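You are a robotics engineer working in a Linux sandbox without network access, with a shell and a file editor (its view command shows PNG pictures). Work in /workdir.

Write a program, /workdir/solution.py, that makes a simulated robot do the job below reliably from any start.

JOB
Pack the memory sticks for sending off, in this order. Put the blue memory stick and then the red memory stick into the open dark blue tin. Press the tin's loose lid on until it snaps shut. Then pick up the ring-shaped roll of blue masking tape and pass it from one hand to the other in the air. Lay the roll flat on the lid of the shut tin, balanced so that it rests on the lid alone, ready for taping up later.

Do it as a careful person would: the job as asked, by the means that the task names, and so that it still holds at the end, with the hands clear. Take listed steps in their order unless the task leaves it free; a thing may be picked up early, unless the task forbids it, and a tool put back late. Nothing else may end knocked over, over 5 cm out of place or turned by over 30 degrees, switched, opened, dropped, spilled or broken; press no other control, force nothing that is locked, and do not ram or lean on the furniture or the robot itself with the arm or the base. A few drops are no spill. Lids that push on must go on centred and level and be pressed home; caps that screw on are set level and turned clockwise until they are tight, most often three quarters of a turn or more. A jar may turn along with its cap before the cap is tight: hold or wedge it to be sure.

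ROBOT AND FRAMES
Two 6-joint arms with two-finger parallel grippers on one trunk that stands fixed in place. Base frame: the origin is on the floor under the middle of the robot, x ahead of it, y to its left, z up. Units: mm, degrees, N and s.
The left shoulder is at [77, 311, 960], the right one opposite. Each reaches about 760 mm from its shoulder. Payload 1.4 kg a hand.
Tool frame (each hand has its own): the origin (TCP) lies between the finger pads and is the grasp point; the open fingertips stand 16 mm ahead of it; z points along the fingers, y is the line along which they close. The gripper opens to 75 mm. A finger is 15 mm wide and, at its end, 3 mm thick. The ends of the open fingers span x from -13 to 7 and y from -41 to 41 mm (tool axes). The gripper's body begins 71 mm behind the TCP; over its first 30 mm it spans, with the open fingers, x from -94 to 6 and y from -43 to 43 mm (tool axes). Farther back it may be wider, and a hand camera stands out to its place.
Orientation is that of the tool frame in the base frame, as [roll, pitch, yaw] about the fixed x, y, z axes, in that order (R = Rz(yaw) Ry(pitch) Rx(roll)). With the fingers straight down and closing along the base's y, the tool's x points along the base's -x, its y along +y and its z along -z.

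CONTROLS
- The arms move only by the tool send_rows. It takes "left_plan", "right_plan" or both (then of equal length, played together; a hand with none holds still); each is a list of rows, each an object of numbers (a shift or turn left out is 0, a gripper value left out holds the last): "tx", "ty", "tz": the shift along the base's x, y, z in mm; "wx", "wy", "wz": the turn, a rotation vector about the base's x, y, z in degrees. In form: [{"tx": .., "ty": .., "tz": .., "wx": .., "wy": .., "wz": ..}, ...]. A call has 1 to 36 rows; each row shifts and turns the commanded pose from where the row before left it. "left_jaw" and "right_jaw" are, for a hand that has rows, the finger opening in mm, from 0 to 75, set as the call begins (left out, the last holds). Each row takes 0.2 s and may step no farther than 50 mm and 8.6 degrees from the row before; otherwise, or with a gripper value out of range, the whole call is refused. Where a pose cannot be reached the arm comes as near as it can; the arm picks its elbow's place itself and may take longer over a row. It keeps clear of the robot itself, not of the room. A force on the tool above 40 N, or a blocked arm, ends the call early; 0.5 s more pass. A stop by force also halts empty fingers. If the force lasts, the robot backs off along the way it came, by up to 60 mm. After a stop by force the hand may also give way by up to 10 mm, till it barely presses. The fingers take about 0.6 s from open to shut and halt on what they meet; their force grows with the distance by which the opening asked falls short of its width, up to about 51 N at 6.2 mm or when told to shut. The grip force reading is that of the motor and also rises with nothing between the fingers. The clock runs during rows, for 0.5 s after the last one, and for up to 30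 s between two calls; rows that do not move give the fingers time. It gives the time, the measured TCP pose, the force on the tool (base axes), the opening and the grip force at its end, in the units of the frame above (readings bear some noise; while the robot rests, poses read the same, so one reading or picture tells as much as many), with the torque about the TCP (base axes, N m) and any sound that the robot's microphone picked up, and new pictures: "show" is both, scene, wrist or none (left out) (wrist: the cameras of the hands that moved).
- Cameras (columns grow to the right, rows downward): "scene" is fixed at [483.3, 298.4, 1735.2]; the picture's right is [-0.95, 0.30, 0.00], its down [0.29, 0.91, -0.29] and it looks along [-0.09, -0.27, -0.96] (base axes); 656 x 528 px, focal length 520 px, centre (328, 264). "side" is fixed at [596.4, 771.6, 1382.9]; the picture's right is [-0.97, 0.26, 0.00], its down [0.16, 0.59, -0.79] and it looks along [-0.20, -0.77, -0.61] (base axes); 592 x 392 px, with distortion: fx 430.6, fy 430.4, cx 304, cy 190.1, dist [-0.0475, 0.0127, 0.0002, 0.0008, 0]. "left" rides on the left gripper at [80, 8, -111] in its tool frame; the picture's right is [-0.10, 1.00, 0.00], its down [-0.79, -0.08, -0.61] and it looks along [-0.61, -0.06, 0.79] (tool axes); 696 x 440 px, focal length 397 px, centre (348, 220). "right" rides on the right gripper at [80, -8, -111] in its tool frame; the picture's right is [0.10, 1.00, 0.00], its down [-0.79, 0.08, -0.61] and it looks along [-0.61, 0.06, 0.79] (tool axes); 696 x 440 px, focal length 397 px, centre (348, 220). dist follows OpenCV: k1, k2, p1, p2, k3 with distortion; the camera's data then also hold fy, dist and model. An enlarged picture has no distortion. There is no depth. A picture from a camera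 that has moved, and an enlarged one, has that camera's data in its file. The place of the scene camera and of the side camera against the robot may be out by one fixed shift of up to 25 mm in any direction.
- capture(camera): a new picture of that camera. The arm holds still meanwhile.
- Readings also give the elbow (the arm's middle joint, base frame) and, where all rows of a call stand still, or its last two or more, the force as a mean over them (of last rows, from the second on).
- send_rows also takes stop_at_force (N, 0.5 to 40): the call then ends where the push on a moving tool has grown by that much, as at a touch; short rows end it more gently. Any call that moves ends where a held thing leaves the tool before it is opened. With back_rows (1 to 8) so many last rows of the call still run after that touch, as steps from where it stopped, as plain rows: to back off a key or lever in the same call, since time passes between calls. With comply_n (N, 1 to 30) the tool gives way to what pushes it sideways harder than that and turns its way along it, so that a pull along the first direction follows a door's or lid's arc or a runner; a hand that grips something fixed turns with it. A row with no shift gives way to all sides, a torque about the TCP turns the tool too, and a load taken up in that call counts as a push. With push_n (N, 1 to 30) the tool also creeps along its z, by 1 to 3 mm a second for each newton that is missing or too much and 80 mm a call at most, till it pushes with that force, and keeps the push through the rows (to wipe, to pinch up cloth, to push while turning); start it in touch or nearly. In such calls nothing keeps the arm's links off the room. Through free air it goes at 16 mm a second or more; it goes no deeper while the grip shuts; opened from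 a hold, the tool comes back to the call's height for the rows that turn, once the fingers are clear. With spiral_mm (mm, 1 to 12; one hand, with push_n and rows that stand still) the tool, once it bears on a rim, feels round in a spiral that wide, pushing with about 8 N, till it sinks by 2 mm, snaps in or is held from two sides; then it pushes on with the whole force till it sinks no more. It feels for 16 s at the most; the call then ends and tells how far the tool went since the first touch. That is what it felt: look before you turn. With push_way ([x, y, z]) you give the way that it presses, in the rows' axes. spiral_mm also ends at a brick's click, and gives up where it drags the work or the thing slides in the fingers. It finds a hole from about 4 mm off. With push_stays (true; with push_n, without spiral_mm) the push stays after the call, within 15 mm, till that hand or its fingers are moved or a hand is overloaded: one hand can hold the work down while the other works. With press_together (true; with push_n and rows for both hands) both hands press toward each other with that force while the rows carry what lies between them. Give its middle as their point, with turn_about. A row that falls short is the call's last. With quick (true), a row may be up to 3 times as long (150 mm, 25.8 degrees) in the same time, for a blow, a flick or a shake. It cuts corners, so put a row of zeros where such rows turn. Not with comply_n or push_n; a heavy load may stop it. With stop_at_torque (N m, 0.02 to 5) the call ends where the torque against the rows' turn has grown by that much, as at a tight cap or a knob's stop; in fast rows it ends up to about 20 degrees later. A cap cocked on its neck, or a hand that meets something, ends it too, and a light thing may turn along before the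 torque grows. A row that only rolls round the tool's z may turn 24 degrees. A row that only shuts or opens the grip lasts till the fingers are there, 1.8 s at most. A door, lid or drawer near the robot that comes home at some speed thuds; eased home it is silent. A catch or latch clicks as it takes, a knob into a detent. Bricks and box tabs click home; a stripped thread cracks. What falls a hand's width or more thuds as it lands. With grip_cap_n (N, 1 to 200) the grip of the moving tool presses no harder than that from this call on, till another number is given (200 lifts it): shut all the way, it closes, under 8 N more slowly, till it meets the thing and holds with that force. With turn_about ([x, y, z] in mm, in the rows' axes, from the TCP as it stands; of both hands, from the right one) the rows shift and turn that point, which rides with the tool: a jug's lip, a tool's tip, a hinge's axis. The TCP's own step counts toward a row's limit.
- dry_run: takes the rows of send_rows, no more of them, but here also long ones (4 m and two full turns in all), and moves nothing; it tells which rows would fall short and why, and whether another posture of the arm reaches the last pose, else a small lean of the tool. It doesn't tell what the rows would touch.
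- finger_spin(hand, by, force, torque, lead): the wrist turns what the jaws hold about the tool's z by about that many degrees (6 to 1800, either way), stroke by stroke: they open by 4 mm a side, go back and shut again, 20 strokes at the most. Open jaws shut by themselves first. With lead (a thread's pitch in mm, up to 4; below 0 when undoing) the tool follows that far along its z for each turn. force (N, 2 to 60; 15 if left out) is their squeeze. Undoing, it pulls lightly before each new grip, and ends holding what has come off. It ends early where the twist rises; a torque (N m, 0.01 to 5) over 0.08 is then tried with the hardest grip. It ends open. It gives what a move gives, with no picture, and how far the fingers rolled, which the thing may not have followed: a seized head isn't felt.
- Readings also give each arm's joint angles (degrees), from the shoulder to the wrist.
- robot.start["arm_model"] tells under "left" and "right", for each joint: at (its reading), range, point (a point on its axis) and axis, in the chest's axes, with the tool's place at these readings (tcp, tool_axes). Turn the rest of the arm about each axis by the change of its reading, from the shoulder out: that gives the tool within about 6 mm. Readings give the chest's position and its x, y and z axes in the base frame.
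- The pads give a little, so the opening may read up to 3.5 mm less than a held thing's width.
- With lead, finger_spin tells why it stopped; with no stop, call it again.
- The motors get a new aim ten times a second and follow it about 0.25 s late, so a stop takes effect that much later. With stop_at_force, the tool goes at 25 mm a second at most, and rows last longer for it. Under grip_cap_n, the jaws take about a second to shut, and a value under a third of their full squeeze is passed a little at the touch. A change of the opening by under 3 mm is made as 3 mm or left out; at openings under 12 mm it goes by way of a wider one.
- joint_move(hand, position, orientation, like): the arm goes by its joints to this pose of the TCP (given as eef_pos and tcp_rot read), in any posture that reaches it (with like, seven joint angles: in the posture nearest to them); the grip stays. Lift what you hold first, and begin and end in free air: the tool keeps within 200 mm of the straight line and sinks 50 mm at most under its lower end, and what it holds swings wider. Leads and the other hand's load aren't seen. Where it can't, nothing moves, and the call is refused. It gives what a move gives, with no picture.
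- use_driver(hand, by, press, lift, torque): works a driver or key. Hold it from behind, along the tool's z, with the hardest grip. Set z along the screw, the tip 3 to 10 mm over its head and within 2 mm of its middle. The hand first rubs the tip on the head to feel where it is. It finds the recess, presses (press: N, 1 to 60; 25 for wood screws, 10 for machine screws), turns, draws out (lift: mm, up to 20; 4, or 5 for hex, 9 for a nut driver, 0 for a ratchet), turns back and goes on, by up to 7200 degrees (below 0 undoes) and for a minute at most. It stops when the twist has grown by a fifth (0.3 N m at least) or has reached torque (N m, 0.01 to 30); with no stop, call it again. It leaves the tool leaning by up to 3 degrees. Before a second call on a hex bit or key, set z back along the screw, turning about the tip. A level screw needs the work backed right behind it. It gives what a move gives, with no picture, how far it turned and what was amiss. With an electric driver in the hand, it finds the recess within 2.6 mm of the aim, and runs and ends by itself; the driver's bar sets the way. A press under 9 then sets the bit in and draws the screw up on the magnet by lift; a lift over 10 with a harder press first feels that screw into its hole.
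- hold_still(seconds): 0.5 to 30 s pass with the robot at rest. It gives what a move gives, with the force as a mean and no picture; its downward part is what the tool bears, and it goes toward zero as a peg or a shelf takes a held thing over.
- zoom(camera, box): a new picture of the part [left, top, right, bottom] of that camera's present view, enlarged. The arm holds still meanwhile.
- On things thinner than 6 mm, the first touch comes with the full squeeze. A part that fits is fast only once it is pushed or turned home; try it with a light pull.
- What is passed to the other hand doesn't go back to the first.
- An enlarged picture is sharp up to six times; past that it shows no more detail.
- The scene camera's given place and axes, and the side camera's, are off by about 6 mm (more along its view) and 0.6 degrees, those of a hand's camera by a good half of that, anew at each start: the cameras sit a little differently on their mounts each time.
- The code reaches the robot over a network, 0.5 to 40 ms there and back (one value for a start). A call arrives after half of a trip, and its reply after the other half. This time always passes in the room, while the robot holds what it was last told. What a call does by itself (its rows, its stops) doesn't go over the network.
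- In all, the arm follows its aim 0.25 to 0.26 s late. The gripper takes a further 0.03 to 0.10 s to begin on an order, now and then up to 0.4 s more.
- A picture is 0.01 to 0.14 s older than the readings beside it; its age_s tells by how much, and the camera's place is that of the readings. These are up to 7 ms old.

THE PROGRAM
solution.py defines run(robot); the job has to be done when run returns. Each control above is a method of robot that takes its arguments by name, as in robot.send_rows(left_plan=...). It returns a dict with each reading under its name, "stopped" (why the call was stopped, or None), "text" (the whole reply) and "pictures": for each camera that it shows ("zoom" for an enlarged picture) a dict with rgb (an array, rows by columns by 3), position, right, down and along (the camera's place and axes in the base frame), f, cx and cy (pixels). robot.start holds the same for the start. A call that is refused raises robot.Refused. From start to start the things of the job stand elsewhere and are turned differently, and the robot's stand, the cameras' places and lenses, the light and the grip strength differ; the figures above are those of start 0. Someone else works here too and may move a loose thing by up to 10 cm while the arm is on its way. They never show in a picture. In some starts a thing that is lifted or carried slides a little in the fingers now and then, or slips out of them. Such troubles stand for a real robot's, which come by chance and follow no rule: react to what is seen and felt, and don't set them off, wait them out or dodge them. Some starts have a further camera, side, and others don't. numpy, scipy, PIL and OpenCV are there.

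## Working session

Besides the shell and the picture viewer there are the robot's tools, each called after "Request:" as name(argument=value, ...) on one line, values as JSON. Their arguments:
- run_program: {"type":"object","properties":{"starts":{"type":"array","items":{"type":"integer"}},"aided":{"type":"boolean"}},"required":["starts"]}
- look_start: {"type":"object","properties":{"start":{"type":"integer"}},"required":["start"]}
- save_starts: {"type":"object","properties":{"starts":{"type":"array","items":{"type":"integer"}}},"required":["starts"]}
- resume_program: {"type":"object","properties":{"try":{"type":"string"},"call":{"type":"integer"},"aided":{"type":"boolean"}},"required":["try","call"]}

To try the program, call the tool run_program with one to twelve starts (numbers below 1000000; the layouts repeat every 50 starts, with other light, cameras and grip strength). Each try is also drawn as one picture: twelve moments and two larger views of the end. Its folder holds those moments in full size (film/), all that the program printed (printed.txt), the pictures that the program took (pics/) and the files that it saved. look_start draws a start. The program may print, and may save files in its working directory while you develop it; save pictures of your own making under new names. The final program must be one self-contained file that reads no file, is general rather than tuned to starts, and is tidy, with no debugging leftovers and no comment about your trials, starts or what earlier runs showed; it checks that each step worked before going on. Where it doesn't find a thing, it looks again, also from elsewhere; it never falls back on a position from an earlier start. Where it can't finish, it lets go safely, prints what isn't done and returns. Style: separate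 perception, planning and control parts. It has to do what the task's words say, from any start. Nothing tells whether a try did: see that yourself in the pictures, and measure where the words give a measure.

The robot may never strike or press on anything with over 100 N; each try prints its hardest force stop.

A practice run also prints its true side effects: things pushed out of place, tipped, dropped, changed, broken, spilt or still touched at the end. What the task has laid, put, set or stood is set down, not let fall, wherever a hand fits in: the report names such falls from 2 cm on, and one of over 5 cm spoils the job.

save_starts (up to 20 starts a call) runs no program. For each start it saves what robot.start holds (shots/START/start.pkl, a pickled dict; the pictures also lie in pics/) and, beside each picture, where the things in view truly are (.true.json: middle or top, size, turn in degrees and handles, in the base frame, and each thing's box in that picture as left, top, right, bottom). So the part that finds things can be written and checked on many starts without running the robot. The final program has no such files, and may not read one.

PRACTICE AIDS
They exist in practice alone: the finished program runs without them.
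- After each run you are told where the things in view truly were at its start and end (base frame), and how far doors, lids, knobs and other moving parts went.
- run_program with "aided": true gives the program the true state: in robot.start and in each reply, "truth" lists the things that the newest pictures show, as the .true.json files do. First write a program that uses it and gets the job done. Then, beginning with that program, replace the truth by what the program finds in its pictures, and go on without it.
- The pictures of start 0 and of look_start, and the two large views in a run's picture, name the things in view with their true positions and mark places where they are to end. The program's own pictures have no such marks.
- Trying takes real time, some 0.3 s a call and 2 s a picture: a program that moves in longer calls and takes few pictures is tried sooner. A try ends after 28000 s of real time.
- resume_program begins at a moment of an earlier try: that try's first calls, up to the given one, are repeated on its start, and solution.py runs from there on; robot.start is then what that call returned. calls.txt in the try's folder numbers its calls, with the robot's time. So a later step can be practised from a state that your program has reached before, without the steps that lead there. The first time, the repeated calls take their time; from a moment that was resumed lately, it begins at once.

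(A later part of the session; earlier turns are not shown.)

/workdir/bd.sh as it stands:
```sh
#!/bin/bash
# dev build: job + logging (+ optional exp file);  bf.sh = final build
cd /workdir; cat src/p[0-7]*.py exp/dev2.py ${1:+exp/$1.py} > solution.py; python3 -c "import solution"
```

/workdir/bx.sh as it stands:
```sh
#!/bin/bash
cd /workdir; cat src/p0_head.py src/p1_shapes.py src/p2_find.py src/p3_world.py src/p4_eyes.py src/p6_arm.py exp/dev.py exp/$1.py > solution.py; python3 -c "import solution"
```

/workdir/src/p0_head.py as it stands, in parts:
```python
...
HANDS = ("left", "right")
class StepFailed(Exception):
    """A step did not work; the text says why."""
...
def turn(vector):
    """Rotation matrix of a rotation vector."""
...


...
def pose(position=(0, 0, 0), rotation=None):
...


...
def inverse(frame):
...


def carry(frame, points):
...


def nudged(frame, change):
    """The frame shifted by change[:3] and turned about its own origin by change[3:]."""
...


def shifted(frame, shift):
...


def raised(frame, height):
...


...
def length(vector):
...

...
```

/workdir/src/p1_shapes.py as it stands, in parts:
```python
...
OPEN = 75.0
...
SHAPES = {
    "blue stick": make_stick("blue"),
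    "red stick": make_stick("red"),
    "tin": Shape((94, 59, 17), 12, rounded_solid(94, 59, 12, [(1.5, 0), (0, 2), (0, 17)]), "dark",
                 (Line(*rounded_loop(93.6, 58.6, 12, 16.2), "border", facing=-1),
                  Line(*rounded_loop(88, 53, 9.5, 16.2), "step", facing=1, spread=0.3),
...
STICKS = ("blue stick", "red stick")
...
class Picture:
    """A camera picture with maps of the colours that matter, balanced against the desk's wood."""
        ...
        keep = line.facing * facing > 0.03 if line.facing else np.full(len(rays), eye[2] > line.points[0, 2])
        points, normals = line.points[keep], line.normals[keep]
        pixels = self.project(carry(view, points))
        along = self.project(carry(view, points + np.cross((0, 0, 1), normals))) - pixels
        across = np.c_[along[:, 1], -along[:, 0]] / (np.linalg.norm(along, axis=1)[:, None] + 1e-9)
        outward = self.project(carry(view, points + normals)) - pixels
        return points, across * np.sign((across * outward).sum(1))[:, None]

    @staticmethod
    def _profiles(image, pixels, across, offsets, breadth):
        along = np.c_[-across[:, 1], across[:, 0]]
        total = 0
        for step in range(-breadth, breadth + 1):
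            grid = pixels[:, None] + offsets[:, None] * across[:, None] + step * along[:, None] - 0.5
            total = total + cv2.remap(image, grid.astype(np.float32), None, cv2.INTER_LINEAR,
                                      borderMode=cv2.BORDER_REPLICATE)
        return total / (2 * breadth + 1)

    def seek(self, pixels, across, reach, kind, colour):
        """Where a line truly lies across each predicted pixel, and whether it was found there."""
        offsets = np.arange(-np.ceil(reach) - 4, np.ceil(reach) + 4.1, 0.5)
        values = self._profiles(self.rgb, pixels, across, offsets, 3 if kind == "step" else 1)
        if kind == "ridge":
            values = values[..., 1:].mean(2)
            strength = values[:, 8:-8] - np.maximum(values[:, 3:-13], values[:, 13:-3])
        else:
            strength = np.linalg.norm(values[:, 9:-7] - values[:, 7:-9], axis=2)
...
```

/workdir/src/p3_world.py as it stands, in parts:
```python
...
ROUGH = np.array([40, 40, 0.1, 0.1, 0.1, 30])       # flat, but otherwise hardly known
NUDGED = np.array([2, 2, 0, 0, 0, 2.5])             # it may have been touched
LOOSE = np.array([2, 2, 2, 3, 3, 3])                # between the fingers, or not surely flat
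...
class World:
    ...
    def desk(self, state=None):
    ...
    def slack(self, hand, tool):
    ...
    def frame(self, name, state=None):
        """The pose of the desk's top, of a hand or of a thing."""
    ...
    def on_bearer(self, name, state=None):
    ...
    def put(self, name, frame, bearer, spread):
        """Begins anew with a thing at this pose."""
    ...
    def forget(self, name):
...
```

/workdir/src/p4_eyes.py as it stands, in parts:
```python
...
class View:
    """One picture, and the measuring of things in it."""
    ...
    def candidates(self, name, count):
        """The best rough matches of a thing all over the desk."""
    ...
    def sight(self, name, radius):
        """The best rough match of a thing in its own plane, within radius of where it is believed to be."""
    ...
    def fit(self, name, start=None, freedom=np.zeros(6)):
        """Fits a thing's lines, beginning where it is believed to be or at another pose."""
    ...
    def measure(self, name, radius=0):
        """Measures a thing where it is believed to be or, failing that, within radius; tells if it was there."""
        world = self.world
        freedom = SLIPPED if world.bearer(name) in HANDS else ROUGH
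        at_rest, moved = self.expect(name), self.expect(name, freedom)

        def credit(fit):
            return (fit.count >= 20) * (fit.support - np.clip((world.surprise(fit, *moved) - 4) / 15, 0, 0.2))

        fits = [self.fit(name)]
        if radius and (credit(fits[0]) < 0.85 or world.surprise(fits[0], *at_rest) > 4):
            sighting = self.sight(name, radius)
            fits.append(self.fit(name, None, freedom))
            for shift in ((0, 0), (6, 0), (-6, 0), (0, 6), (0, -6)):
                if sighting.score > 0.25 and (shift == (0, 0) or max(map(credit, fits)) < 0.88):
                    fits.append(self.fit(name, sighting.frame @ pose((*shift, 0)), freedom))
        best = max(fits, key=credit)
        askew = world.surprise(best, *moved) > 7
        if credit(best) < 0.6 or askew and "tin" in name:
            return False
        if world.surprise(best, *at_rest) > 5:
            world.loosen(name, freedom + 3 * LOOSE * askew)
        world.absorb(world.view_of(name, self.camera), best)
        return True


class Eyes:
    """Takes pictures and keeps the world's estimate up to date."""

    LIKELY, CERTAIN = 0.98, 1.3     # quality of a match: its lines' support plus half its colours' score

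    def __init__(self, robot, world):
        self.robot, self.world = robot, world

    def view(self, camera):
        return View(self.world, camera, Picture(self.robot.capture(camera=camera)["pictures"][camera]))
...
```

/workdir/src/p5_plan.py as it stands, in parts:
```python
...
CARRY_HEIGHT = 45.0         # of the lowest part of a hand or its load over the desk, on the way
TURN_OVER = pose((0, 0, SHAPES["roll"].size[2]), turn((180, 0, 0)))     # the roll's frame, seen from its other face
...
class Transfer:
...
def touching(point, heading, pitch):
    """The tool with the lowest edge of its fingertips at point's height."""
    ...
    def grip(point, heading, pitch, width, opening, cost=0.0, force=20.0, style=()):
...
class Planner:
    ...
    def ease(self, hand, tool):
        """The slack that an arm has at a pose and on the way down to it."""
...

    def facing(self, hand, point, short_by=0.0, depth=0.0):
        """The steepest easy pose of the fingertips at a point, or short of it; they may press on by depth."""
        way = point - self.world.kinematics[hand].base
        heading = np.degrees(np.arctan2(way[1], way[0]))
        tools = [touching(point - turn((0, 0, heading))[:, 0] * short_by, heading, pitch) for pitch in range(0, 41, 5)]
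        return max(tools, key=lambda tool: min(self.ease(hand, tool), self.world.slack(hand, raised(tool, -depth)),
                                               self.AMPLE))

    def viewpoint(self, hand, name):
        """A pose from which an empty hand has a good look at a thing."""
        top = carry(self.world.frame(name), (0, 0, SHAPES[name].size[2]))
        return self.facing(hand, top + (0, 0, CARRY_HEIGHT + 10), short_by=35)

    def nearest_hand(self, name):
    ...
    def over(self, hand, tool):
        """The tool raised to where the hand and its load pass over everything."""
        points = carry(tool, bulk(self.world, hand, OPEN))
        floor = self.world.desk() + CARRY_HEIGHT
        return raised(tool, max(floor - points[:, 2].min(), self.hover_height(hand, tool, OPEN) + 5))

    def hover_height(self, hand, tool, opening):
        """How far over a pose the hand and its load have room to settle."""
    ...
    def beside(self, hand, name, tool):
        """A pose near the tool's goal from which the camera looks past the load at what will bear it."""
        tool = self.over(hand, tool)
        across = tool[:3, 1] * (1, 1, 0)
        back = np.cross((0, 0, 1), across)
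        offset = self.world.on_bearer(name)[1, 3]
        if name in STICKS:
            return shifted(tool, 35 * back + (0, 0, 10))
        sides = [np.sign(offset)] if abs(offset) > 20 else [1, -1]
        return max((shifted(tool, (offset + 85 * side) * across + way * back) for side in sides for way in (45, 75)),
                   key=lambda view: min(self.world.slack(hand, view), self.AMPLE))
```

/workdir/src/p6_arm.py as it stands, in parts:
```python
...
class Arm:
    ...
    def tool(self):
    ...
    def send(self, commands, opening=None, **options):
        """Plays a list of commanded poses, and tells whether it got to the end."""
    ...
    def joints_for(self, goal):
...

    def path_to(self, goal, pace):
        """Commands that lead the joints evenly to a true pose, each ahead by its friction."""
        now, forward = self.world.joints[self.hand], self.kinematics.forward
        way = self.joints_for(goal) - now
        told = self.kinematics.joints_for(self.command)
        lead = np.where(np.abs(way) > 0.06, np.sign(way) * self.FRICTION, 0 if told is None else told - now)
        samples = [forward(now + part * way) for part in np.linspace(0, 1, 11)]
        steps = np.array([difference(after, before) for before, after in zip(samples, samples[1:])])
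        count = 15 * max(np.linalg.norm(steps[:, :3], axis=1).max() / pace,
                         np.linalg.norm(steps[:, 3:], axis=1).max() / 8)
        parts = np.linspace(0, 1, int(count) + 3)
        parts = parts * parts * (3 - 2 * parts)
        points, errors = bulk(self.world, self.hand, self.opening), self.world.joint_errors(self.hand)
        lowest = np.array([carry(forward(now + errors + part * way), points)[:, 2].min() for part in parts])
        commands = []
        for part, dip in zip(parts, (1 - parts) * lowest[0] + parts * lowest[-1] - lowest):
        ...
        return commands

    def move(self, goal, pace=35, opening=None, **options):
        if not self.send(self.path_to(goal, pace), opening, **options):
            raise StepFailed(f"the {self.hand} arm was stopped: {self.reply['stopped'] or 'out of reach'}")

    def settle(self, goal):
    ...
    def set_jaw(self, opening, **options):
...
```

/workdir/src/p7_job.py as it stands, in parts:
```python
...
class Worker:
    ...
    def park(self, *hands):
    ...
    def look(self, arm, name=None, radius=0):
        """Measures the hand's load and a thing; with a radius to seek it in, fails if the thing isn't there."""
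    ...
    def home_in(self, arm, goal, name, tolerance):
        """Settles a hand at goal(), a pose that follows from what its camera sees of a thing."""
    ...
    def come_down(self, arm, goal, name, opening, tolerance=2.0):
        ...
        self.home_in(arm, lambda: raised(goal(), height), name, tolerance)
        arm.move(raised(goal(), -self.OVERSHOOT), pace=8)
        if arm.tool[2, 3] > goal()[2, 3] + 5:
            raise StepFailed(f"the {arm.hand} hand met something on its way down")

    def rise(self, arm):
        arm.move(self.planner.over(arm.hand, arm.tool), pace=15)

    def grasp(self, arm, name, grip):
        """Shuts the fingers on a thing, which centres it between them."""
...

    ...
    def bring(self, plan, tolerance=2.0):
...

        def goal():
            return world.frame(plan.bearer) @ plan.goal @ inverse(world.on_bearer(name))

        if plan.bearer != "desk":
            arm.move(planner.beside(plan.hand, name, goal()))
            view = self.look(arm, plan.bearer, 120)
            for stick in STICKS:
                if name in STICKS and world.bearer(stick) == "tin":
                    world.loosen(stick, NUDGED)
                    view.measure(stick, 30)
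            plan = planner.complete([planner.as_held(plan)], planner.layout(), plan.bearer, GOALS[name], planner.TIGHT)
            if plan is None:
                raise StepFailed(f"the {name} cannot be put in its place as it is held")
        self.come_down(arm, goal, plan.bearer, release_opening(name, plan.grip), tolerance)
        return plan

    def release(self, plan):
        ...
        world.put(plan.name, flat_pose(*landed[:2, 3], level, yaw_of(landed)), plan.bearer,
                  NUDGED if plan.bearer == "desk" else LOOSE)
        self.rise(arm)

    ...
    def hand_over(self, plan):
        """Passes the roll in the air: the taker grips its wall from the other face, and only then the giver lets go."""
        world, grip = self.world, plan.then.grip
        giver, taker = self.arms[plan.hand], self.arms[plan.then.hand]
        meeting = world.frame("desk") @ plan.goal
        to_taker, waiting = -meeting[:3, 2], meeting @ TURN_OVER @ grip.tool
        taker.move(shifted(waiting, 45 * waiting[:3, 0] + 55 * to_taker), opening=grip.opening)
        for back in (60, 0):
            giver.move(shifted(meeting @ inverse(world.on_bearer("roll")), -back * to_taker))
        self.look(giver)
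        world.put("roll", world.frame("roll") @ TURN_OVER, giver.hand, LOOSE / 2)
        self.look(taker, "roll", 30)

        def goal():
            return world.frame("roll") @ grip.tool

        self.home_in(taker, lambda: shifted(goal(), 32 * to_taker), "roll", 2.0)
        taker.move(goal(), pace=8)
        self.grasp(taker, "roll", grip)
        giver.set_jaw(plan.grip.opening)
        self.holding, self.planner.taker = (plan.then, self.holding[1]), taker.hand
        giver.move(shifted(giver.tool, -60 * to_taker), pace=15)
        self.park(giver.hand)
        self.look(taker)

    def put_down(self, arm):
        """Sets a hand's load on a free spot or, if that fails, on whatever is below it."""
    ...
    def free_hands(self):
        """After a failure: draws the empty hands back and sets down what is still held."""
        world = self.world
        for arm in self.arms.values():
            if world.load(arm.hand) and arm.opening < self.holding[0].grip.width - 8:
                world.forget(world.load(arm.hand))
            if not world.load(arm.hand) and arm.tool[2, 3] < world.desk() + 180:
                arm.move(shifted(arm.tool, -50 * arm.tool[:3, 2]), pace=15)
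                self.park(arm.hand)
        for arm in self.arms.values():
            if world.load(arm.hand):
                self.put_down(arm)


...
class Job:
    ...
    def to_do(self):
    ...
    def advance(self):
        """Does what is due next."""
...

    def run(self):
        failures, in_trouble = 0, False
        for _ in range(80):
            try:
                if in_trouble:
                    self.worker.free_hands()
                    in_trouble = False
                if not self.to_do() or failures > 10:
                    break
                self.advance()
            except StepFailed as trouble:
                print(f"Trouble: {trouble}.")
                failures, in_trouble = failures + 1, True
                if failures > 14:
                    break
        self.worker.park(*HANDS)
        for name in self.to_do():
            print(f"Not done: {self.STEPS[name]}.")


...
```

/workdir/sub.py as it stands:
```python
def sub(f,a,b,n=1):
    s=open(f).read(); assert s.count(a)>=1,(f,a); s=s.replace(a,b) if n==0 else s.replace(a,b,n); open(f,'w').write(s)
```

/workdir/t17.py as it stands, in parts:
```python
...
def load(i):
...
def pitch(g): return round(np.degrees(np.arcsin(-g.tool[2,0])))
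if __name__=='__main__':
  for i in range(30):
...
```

View /tmp/m.png

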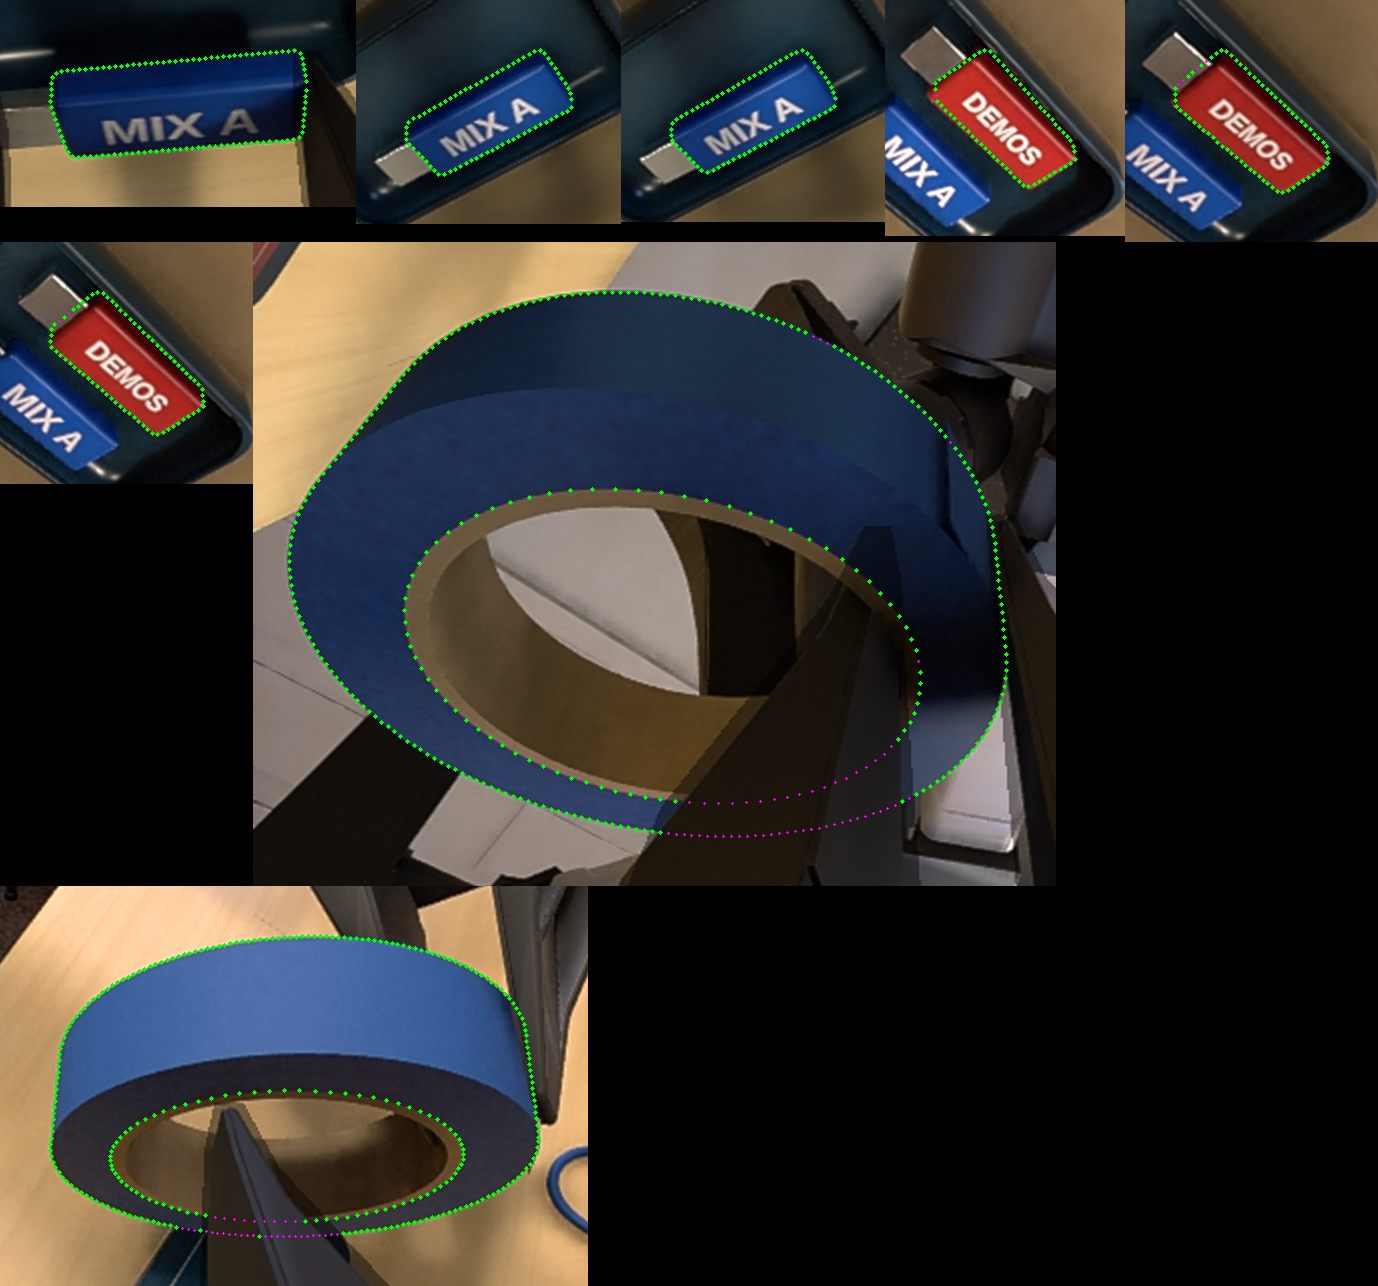

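```bash
cd /workdir && cat > /tmp/e.py <<'E'
from sub import sub
f='src/p6_arm.py'
sub(f,'''    def path_to(self, goal, pace):
        """Commands that lead the joints evenly to a true pose, each ahead by its friction."""
        now, forward = self.world.joints[self.hand], self.kinematics.forward
        way = self.joints_for(goal) - now
        told = self.kinematics.joints_for(self.command)
        lead = np.where(np.abs(way) > 0.06, np.sign(way) * self.FRICTION, 0 if told is None else told - now)
''','''    def path_to(self, goal, pace, came=0):
        """Commands that lead the joints evenly to a true pose, each ahead by its friction.

        A joint that stays, or goes on the way that it just came, keeps the lead that it has.
        """
        now, forward = self.world.joints[self.hand], self.kinematics.forward
        way = self.joints_for(goal) - now
        told = self.kinematics.joints_for(self.command)
        keeps = (np.abs(way) < 0.25 * self.FRICTION) | (came * np.sign(way) > 0.2)
        lead = np.where(keeps, 0 if told is None else told - now, np.sign(way) * self.FRICTION)
''')
sub(f,'''    def move(self, goal, pace=35, opening=None, **options):
        if not self.send(self.path_to(goal, pace), opening, **options):
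            raise StepFailed(f"the {self.hand} arm was stopped: {self.reply['stopped'] or 'out of reach'}")
''','''    def move(self, goal, pace=35, opening=None, came=0):
        if not self.send(self.path_to(goal, pace, came), opening):
            raise StepFailed(f"the {self.hand} arm was stopped: {self.reply['stopped'] or 'out of reach'}")

    def ease_to(self, goal):
        """Goes slowly to a true pose in two legs; the second makes up for the miss of the first."""
        joints, way = self.world.joints[self.hand], (goal - self.tool)[:3, 3]
        self.move(shifted(goal, -way * min(0.5, 9 / length(way))), pace=8)
        self.move(goal, pace=6, came=self.world.joints[self.hand] - joints)
''')
f='src/p7_job.py'
sub(f,'''        arm.move(raised(goal(), -self.OVERSHOOT), pace=8)
''','''        arm.ease_to(raised(goal(), -self.OVERSHOOT))
''')
sub(f,'''                  NUDGED if plan.bearer == "desk" else LOOSE)''','''                  LOOSE if plan.bearer == "shut tin" else NUDGED)''')
sub(f,'''        to_taker, waiting = -meeting[:3, 2], meeting @ TURN_OVER @ grip.tool
        taker.move(shifted(waiting, 45 * waiting[:3, 0] + 55 * to_taker), opening=grip.opening)
''','''        to_taker, taking = -meeting[:3, 2], meeting @ TURN_OVER @ grip.tool
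        waiting = planner.within_reach(taker.hand, shifted(taking, 45 * taking[:3, 0] + 55 * to_taker))
        taker.move(waiting, opening=grip.opening)
''')
sub(f,'''        world, grip = self.world, plan.then.grip
''','''        world, planner, grip = self.world, self.planner, plan.then.grip
''')
sub(f,'''            giver.move(shifted(meeting @ inverse(world.on_bearer("roll")), -back * to_taker))
''','''            giving = shifted(meeting @ inverse(world.on_bearer("roll")), -back * to_taker)
            giver.move(planner.within_reach(giver.hand, giving))
''')
sub(f,'''        self.look(taker, "roll", 30)

        def goal():
            return world.frame("roll") @ grip.tool

        self.home_in(taker, lambda: shifted(goal(), 32 * to_taker), "roll", 2.0)
        taker.move(goal(), pace=8)
        self.grasp(taker, "roll", grip)
        giver.set_jaw(plan.grip.opening)
        self.holding, self.planner.taker = (plan.then, self.holding[1]), taker.hand
        giver.move(shifted(giver.tool, -60 * to_taker), pace=15)
        self.park(giver.hand)
''','''
        def goal():
            return world.frame("roll") @ grip.tool

        try:
            self.look(taker, "roll", 30)
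            self.home_in(taker, lambda: shifted(goal(), 32 * to_taker), "roll", 2.0)
            taker.ease_to(goal())
            self.grasp(taker, "roll", grip)
        except StepFailed:
            self.draw_back(taker, to_taker)
            raise
        giver.set_jaw(plan.grip.opening)
        self.holding, planner.taker = (plan.then, self.holding[1]), taker.hand
        self.draw_back(giver, -to_taker)
''')
sub(f,'''    def grasp(self, arm, name, grip):''','''    def draw_back(self, arm, way):
        """Takes an empty hand out of the other's way."""
        goals = [shifted(arm.tool, distance * way) for distance in (60, 50, 40, 30, 20)]
        for goal in [goal for goal in goals if self.world.slack(arm.hand, goal) > 0][:1]:
            arm.move(goal, pace=15)
        self.park(arm.hand)

    def grasp(self, arm, name, grip):''')
sub(f,'''            if not world.load(arm.hand) and arm.tool[2, 3] < world.desk() + 180:
                arm.move(shifted(arm.tool, -50 * arm.tool[:3, 2]), pace=15)
                self.park(arm.hand)
''','''            if not world.load(arm.hand):
                self.rise(arm)
                self.park(arm.hand)
''')
sub(f,'''        arm.move(self.planner.over(arm.hand, arm.tool), pace=15)
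''','''        goal = self.planner.over(arm.hand, arm.tool)
        if goal[2, 3] > arm.tool[2, 3] + 5 and arm.tool[2, 3] < self.world.desk() + 150:
            arm.move(goal, pace=15)
''')
sub(f,'''        failures, in_trouble = 0, False
        for _ in range(80):
            try:
                if in_trouble:
                    self.worker.free_hands()
                    in_trouble = False
                if not self.to_do() or failures > 10:
                    break
                self.advance()
            except StepFailed as trouble:
                print(f"Trouble: {trouble}.")
                failures, in_trouble = failures + 1, True
                if failures > 14:
                    break
        self.worker.park(*HANDS)
        for name in self.to_do():''','''        failures = 0
        for _ in range(80):
            if not self.to_do() or failures > 10:
                break
            if not self.attempt(self.advance):
                failures += 1
                any(self.attempt(self.worker.free_hands) for _ in range(3))
        for hand in HANDS:
            self.attempt(self.worker.park, hand)
        for name in self.to_do():''')
sub(f,'''    def run(self):
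''','''    @staticmethod
    def attempt(action, *arguments):
        try:
            action(*arguments)
        except StepFailed as trouble:
            print(f"Trouble: {trouble}.")
            return False
        return True

    def run(self):
''')
sub(f,'''        for arm in self.arms.values():
            if world.load(arm.hand) and arm.opening < self.holding[0].grip.width - 8:
                world.forget(world.load(arm.hand))
            if not world.load(arm.hand):
                self.rise(arm)
                self.park(arm.hand)
        for arm in self.arms.values():
            if world.load(arm.hand):
                self.put_down(arm)
''','''        for arm in self.arms.values():
            if world.load(arm.hand) and arm.opening < self.holding[0].grip.width - 8:
                world.forget(world.load(arm.hand))
            if world.load(arm.hand):
                self.put_down(arm)
            self.rise(arm)
            self.park(arm.hand)
''')
f='src/p5_plan.py'
sub(f,'''    def facing(self, hand, point, short_by=0.0, depth=0.0):
        """The steepest easy pose of the fingertips at a point, or short of it; they may press on by depth."""
        way = point - self.world.kinematics[hand].base
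        heading = np.degrees(np.arctan2(way[1], way[0]))
        tools = [touching(point - turn((0, 0, heading))[:, 0] * short_by, heading, pitch) for pitch in range(0, 41, 5)]
        return max(tools, key=lambda tool: min(self.ease(hand, tool), self.world.slack(hand, raised(tool, -depth)),
                                               self.AMPLE))

    def viewpoint(self, hand, name):
        """A pose from which an empty hand has a good look at a thing."""
        top = carry(self.world.frame(name), (0, 0, SHAPES[name].size[2]))
        return self.facing(hand, top + (0, 0, CARRY_HEIGHT + 10), short_by=35)
''','''    def within_reach(self, hand, tool):
        """A pose in free air, leaned and shifted as little as will let the arm get there."""
        inward = (self.world.kinematics[hand].base - tool[:3, 3]) * (1, 1, 0)
        inward /= length(inward)
        for lean, shift in sorted(itertools.product(range(-16, 17, 4), range(-40, 41, 10)),
                                  key=lambda change: abs(change[0]) + abs(change[1]) / 2):
            changed = nudged(tool, np.r_[shift * inward, lean * np.cross((0, 0, 1), inward)])
            if self.world.slack(hand, changed) > 1:
                return changed
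        return tool

    def viewpoint(self, hand, name):
        """The steepest easy pose from which an empty hand has a good look at a thing."""
        over = carry(self.world.frame(name), (0, 0, SHAPES[name].size[2])) + (0, 0, CARRY_HEIGHT + 10)
        way = over - self.world.kinematics[hand].base
        heading = np.degrees(np.arctan2(way[1], way[0]))
        tools = [touching(over - 35 * turn((0, 0, heading))[:, 0], heading, pitch) for pitch in range(0, 41, 5)]
        return self.within_reach(hand, max(tools, key=lambda tool: min(self.ease(hand, tool), self.AMPLE)))
''')
sub(f,'''        return raised(tool, max(floor - points[:, 2].min(), self.hover_height(hand, tool, OPEN) + 5))
''','''        height = max(floor - points[:, 2].min(), self.hover_height(hand, tool, OPEN) + 5)
        return self.within_reach(hand, raised(tool, height))
''')
sub(f,'''            return shifted(tool, 35 * back + (0, 0, 10))
        sides = [np.sign(offset)] if abs(offset) > 20 else [1, -1]
        return max((shifted(tool, (offset + 85 * side) * across + way * back) for side in sides for way in (45, 75)),
                   key=lambda view: min(self.world.slack(hand, view), self.AMPLE))
''','''            return self.within_reach(hand, shifted(tool, 35 * back + (0, 0, 10)))
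        sides = [np.sign(offset)] if abs(offset) > 20 else [1, -1]
        views = [shifted(tool, (offset + 85 * side) * across + way * back) for side in sides for way in (45, 75)]
        return self.within_reach(hand, max(views, key=lambda view: min(self.world.slack(hand, view), self.AMPLE)))
''')
f='src/p4_eyes.py'
sub(f,'''            sighting = self.sight(name, radius)
            fits.append(self.fit(name, None, freedom))
            for shift in ((0, 0), (6, 0), (-6, 0), (0, 6), (0, -6)):
                if sighting.score > 0.25 and (shift == (0, 0) or max(map(credit, fits)) < 0.88):
                    fits.append(self.fit(name, sighting.frame @ pose((*shift, 0)), freedom))
''','''            sighting = self.sight(name, radius)
            start = sighting.frame if sighting.score > 0.25 else world.frame(name)
            fits += [self.fit(name, None, freedom), self.fit(name, start, freedom)]
            for shift in ((6, 0, 0), (-6, 0, 0), (0, 6, 0), (0, -6, 0)):
                if max(map(credit, fits)) < 0.88:
                    fits.append(self.fit(name, start @ pose(shift), freedom))
''')
E
python3 /tmp/e.py; cat > t23.py <<'E'
import sys
exec(open('t17.py').read().split("if __name__")[0])
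for i in range(30):
    s,W,T=load(i)
    for n in list(W.anchors): W.forget(n)
    out=[]
    for cam in W.fixed_cameras[:1]:
        V=View(W,cam,Picture(s['pictures'][cam]))
        for n in ('roll','tin','lid',*STICKS):
            c=V.candidates(n,4); k=[j for j,x in enumerate(c) if length((x.frame-T[n])[:2,3])<35]
            out.append(f"{n[:3]} {k[0] if k else '-'} {c[k[0]].score if k else 0:.2f}/{max(x.score for j,x in enumerate(c) if j not in k):.2f}")
            if k: W.put(n,c[k[0]].frame,'desk',ROUGH)
    print(i,' | '.join(out))
E
time python3 t23.py; ./bd.sh
```

```text
0 rol 0 0.82/0.14 | tin 0 0.86/0.86 | lid 0 0.92/0.21 | blu 0 0.59/0.47 | red 0 0.58/0.52
1 rol - 0.00/0.93 | tin 0 0.94/0.93 | lid 0 0.97/0.29 | blu 0 0.72/0.48 | red 0 0.64/0.60
2 rol 0 0.93/0.07 | tin 0 0.92/0.86 | lid 0 0.83/0.22 | blu 0 0.75/0.45 | red 0 0.65/0.49
3 rol 0 0.80/0.11 | tin 0 0.91/0.91 | lid 0 0.96/0.31 | blu 0 0.69/0.43 | red 0 0.62/0.54
4 rol 0 0.92/0.18 | tin 0 0.90/0.80 | lid 0 0.49/0.34 | blu 0 0.71/0.48 | red 0 0.65/0.62
5 rol 0 0.81/0.14 | tin 0 0.82/0.82 | lid 0 0.85/0.28 | blu 0 0.59/0.42 | red 0 0.58/0.55
6 rol 0 0.88/0.16 | tin 1 0.89/0.90 | lid 0 0.93/0.21 | blu 0 0.66/0.48 | red 1 0.63/0.64
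7 rol 0 0.87/0.13 | tin 0 0.91/0.88 | lid 0 0.92/0.20 | blu 0 0.51/0.50 | red 0 0.62/0.57
8 rol 0 0.91/0.12 | tin 1 0.88/0.88 | lid 0 0.93/0.27 | blu 0 0.61/0.47 | red 0 0.64/0.54
9 rol 0 0.94/0.16 | tin 1 0.89/0.91 | lid 0 0.96/0.23 | blu 0 0.64/0.48 | red 1 0.43/0.56
10 rol 0 0.89/0.22 | tin 0 0.87/0.82 | lid 0 0.76/0.30 | blu 0 0.59/0.45 | red 1 0.61/0.62
11 rol - 0.00/0.68 | tin 1 0.85/0.90 | lid 0 0.96/0.30 | blu 0 0.63/0.32 | red 0 0.62/0.59
12 rol 0 0.85/0.17 | tin 0 0.91/0.70 | lid 0 0.41/0.33 | blu 0 0.65/0.35 | red 1 0.51/0.53
13 rol 0 0.95/0.12 | tin 0 0.93/0.90 | lid 0 0.95/0.33 | blu 0 0.69/0.48 | red 0 0.63/0.52
14 rol 0 0.87/0.15 | tin 0 0.97/0.89 | lid 0 0.94/0.27 | blu 0 0.68/0.47 | red 0 0.61/0.58
15 rol 0 0.87/0.13 | tin 1 0.89/0.90 | lid 0 0.96/0.29 | blu 0 0.60/0.47 | red 0 0.58/0.46
16 rol 0 0.89/0.14 | tin 0 0.94/0.91 | lid 0 0.96/0.23 | blu 0 0.74/0.46 | red 0 0.62/0.59
17 rol 0 0.87/0.15 | tin 0 0.97/0.70 | lid 0 0.63/0.37 | blu 0 0.81/0.48 | red 1 0.69/0.71
18 rol 0 0.91/0.22 | tin 0 0.94/0.89 | lid 0 0.95/0.26 | blu 0 0.65/0.47 | red 0 0.63/0.61
19 rol 0 0.81/0.18 | tin 0 0.86/0.72 | lid 0 0.41/0.16 | blu 0 0.68/0.35 | red 0 0.70/0.54
20 rol 0 0.84/0.17 | tin 0 0.88/0.82 | lid 0 0.92/0.22 | blu 0 0.61/0.47 | red 1 0.55/0.58
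21 rol 0 0.83/0.18 | tin 0 0.92/0.76 | lid 0 0.44/0.18 | blu 0 0.68/0.29 | red 1 0.54/0.60
22 rol 0 0.86/0.17 | tin 1 0.83/0.84 | lid 0 0.92/0.26 | blu 0 0.60/0.49 | red 0 0.53/0.52
23 rol 0 0.90/0.19 | tin 0 0.95/0.88 | lid 0 0.94/0.21 | blu 0 0.66/0.48 | red 2 0.44/0.63
24 rol 0 0.95/0.13 | tin 0 0.92/0.85 | lid 0 0.85/0.27 | blu 0 0.72/0.49 | red 0 0.64/0.53
25 rol 0 0.73/0.12 | tin 0 0.84/0.74 | lid 0 0.53/0.21 | blu 0 0.54/0.37 | red 0 0.46/0.44
26 rol 0 0.79/0.13 | tin 0 0.92/0.90 | lid 0 0.95/0.21 | blu 0 0.53/0.45 | red 0 0.58/0.53
27 rol 0 0.85/0.18 | tin 0 0.93/0.88 | lid 0 0.92/0.25 | blu - 0.00/0.48 | red 1 0.46/0.59
28 rol 0 0.83/0.16 | tin 0 0.90/0.86 | lid 0 0.93/0.19 | blu 0 0.59/0.49 | red 1 0.52/0.53
29 rol 0 0.84/0.11 | tin 1 0.84/0.85 | lid 0 0.88/0.22 | blu 0 0.79/0.33 | red 0 0.67/0.30
real	1m40.944s
user	1m41.380s
sys	0m0.409s
```

Request:
run_program(starts=[0,1,7], aided=true)

```text
start 0: the program ran to its end; ended at 401 s after 232 calls; force stops 0; side effects: masking tape tipped; picture: runs/015_start0/film.png
truly, at the start (base frame, mm): memory stick middle [500.0, 98.0, 754.0], turned 0.0 degrees; tin middle [466.0, -1.0, 758.0], turned 84.0 degrees; memory stick middle [510.0, -262.0, 754.0], turned 0.0 degrees; masking tape middle [566.0, 278.0, 762.0], turned -128.0 degrees; tin lid middle [510.0, -180.0, 751.0], turned 0.0 degrees; memory card middle [670.0, 467.0, 772.0], turned -90.0 degrees; memory card middle [670.0, 501.0, 772.0], turned -90.0 degrees; memory card middle [670.0, 433.0, 772.0], turned -90.0 degrees
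truly, at the end (base frame, mm): memory stick middle [474.0, 9.0, 758.0], turned -7.0 degrees; tin middle [465.0, 8.0, 758.0], turned 82.0 degrees; memory stick middle [452.0, 10.0, 758.0], turned -8.0 degrees; masking tape middle [466.0, 11.0, 783.0], turned -31.0 degrees; tin lid middle [465.0, 8.0, 769.0], turned 82.0 degrees
truly, parts that move: recorder level wheel turns from 0 (shut) to 270 (open) degrees: 135 at the start, 135 to 135 on the way, 135 at the end; top pedestal drawer slides from 0 (shut) to 455 (open) mm: 0 at the start, 0 to 0 on the way, 0 at the end; field recorder stop key slides from 0 (shut) to 2 (open) mm: -0 at the start, -0 to -0 on the way, -0 at the end; field recorder record key slides from 0 (shut) to 2 (open) mm: -0 at the start, -0 to -0 on the way, -0 at the end; recorder power switch slides from 0 (shut) to 8 (open) mm: 0 at the start, 0 to 0 on the way, 0 at the end; test key slides from 0 (shut) to 2 (open) mm: -0 at the start, -0 to -0 on the way, -0 at the end
Trouble: the right hand could not be lined up with the tin.
END calls 232 clock 401.0 real 413

start 1: the program ran to its end; ended at 552 s after 320 calls; force stops 0; side effects: masking tape tipped; picture: runs/015_start1/film.png
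truly, at the start (base frame, mm): memory stick middle [550.0, 98.0, 754.0], turned 0.0 degrees; tin middle [584.0, -80.0, 758.0], turned -105.0 degrees; memory stick middle [560.0, -262.0, 754.0], turned 0.0 degrees; masking tape middle [455.0, 167.0, 762.0], turned -76.0 degrees; tin lid middle [560.0, -180.0, 751.0], turned 0.0 degrees
truly, at the end (base frame, mm): memory stick middle [568.0, -82.0, 758.0], turned -18.0 degrees; tin middle [565.0, -77.0, 758.0], turned -107.0 degrees; memory stick middle [552.0, -74.0, 758.0], turned -18.0 degrees; masking tape middle [574.0, -75.0, 783.0], turned 135.0 degrees; tin lid middle [565.0, -77.0, 769.0], turned 72.0 degrees
truly, parts that move: top pedestal drawer slides from 0 (shut) to 455 (open) mm: 0 at the start, 0 to 0 on the way, 0 at the end; recorder level wheel turns from 0 (shut) to 270 (open) degrees: 135 at the start, 135 to 135 on the way, 135 at the end; field recorder stop key slides from 0 (shut) to 2 (open) mm: -0 at the start, -0 to -0 on the way, -0 at the end; field recorder record key slides from 0 (shut) to 2 (open) mm: -0 at the start, -0 to -0 on the way, -0 at the end; test key slides from 0 (shut) to 2 (open) mm: -0 at the start, -0 to -0 on the way, -0 at the end; recorder power switch slides from 0 (shut) to 8 (open) mm: 0 at the start, 0 to 0 on the way, 0 at the end; tester switch turns from -12 (shut) to 12 (open) degrees: -12 at the start, -12 to -12 on the way, -12 at the end; middle pedestal drawer slides from 0 (shut) to 455 (open) mm: 0 at the start, 0 to 0 on the way, 0 at the end
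Trouble: the left hand met something on its way down.
Trouble: the right hand could not be lined up with the tin.
Trouble: the right arm cannot reach [607.   3. 820.].
Trouble: the right hand could not be lined up with the desk.
END calls 320 clock 552.0 real 532

start 7: the program ran to its end; ended at 339 s after 195 calls; force stops 0; side effects: masking tape tipped; picture: runs/015_start7/film.png
truly, at the start (base frame, mm): memory stick middle [450.0, 98.0, 754.0], turned 0.0 degrees; tin middle [385.0, -93.0, 758.0], turned -99.0 degrees; memory stick middle [460.0, -262.0, 754.0], turned 0.0 degrees; masking tape middle [507.0, 247.0, 762.0], turned -43.0 degrees; tin lid middle [460.0, -180.0, 751.0], turned 0.0 degrees; memory card middle [620.0, 433.0, 772.0], turned -90.0 degrees; memory card middle [620.0, 467.0, 772.0], turned -90.0 degrees; memory card middle [620.0, 399.0, 772.0], turned -90.0 degrees; memory card middle [620.0, 501.0, 772.0], turned -90.0 degrees; card rack middle [620.0, 450.0, 759.0], turned -90.0 degrees; recorder power switch middle [652.0, 322.0, 792.0], slid to 0.0 (shut 0.0, open 8.0); patch lead plug middle [635.0, 0.0, 756.0], turned -112.0 degrees; field recorder record key middle [650.0, 278.0, 790.0], slid to -0.0 (shut 0.0, open 2.0); field recorder stop key middle [650.0, 246.0, 790.0], slid to -0.0 (shut 0.0, open 2.0)
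truly, at the end (base frame, mm): memory stick middle [374.0, -89.0, 758.0], turned -10.0 degrees; tin middle [384.0, -93.0, 758.0], turned -99.0 degrees; memory stick middle [398.0, -94.0, 758.0], turned -10.0 degrees; masking tape middle [387.0, -93.0, 783.0], turned 126.0 degrees; tin lid middle [384.0, -93.0, 769.0], turned 81.0 degrees; memory card middle [620.0, 399.0, 772.0], turned -90.0 degrees; card rack middle [620.0, 450.0, 759.0], turned -90.0 degrees
truly, parts that move: recorder power switch slides from 0 (shut) to 8 (open) mm: 0 at the start, 0 to 0 on the way, 0 at the end; field recorder record key slides from 0 (shut) to 2 (open) mm: -0 at the start, -0 to -0 on the way, -0 at the end; field recorder stop key slides from 0 (shut) to 2 (open) mm: -0 at the start, -0 to -0 on the way, -0 at the end; top pedestal drawer slides from 0 (shut) to 455 (open) mm: 0 at the start, 0 to 0 on the way, 0 at the end; recorder level wheel turns from 0 (shut) to 270 (open) degrees: 135 at the start, 135 to 135 on the way, 135 at the end; tester switch turns from -12 (shut) to 12 (open) degrees: -12 at the start, -12 to -12 on the way, -12 at the end; test key slides from 0 (shut) to 2 (open) mm: -0 at the start, -0 to -0 on the way, -0 at the end
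Trouble: the right arm was stopped: stopped in row 6 (right hand): the held thing left the tool; the commanded pose is now the measured one.
END calls 195 clock 339.3 real 341
```

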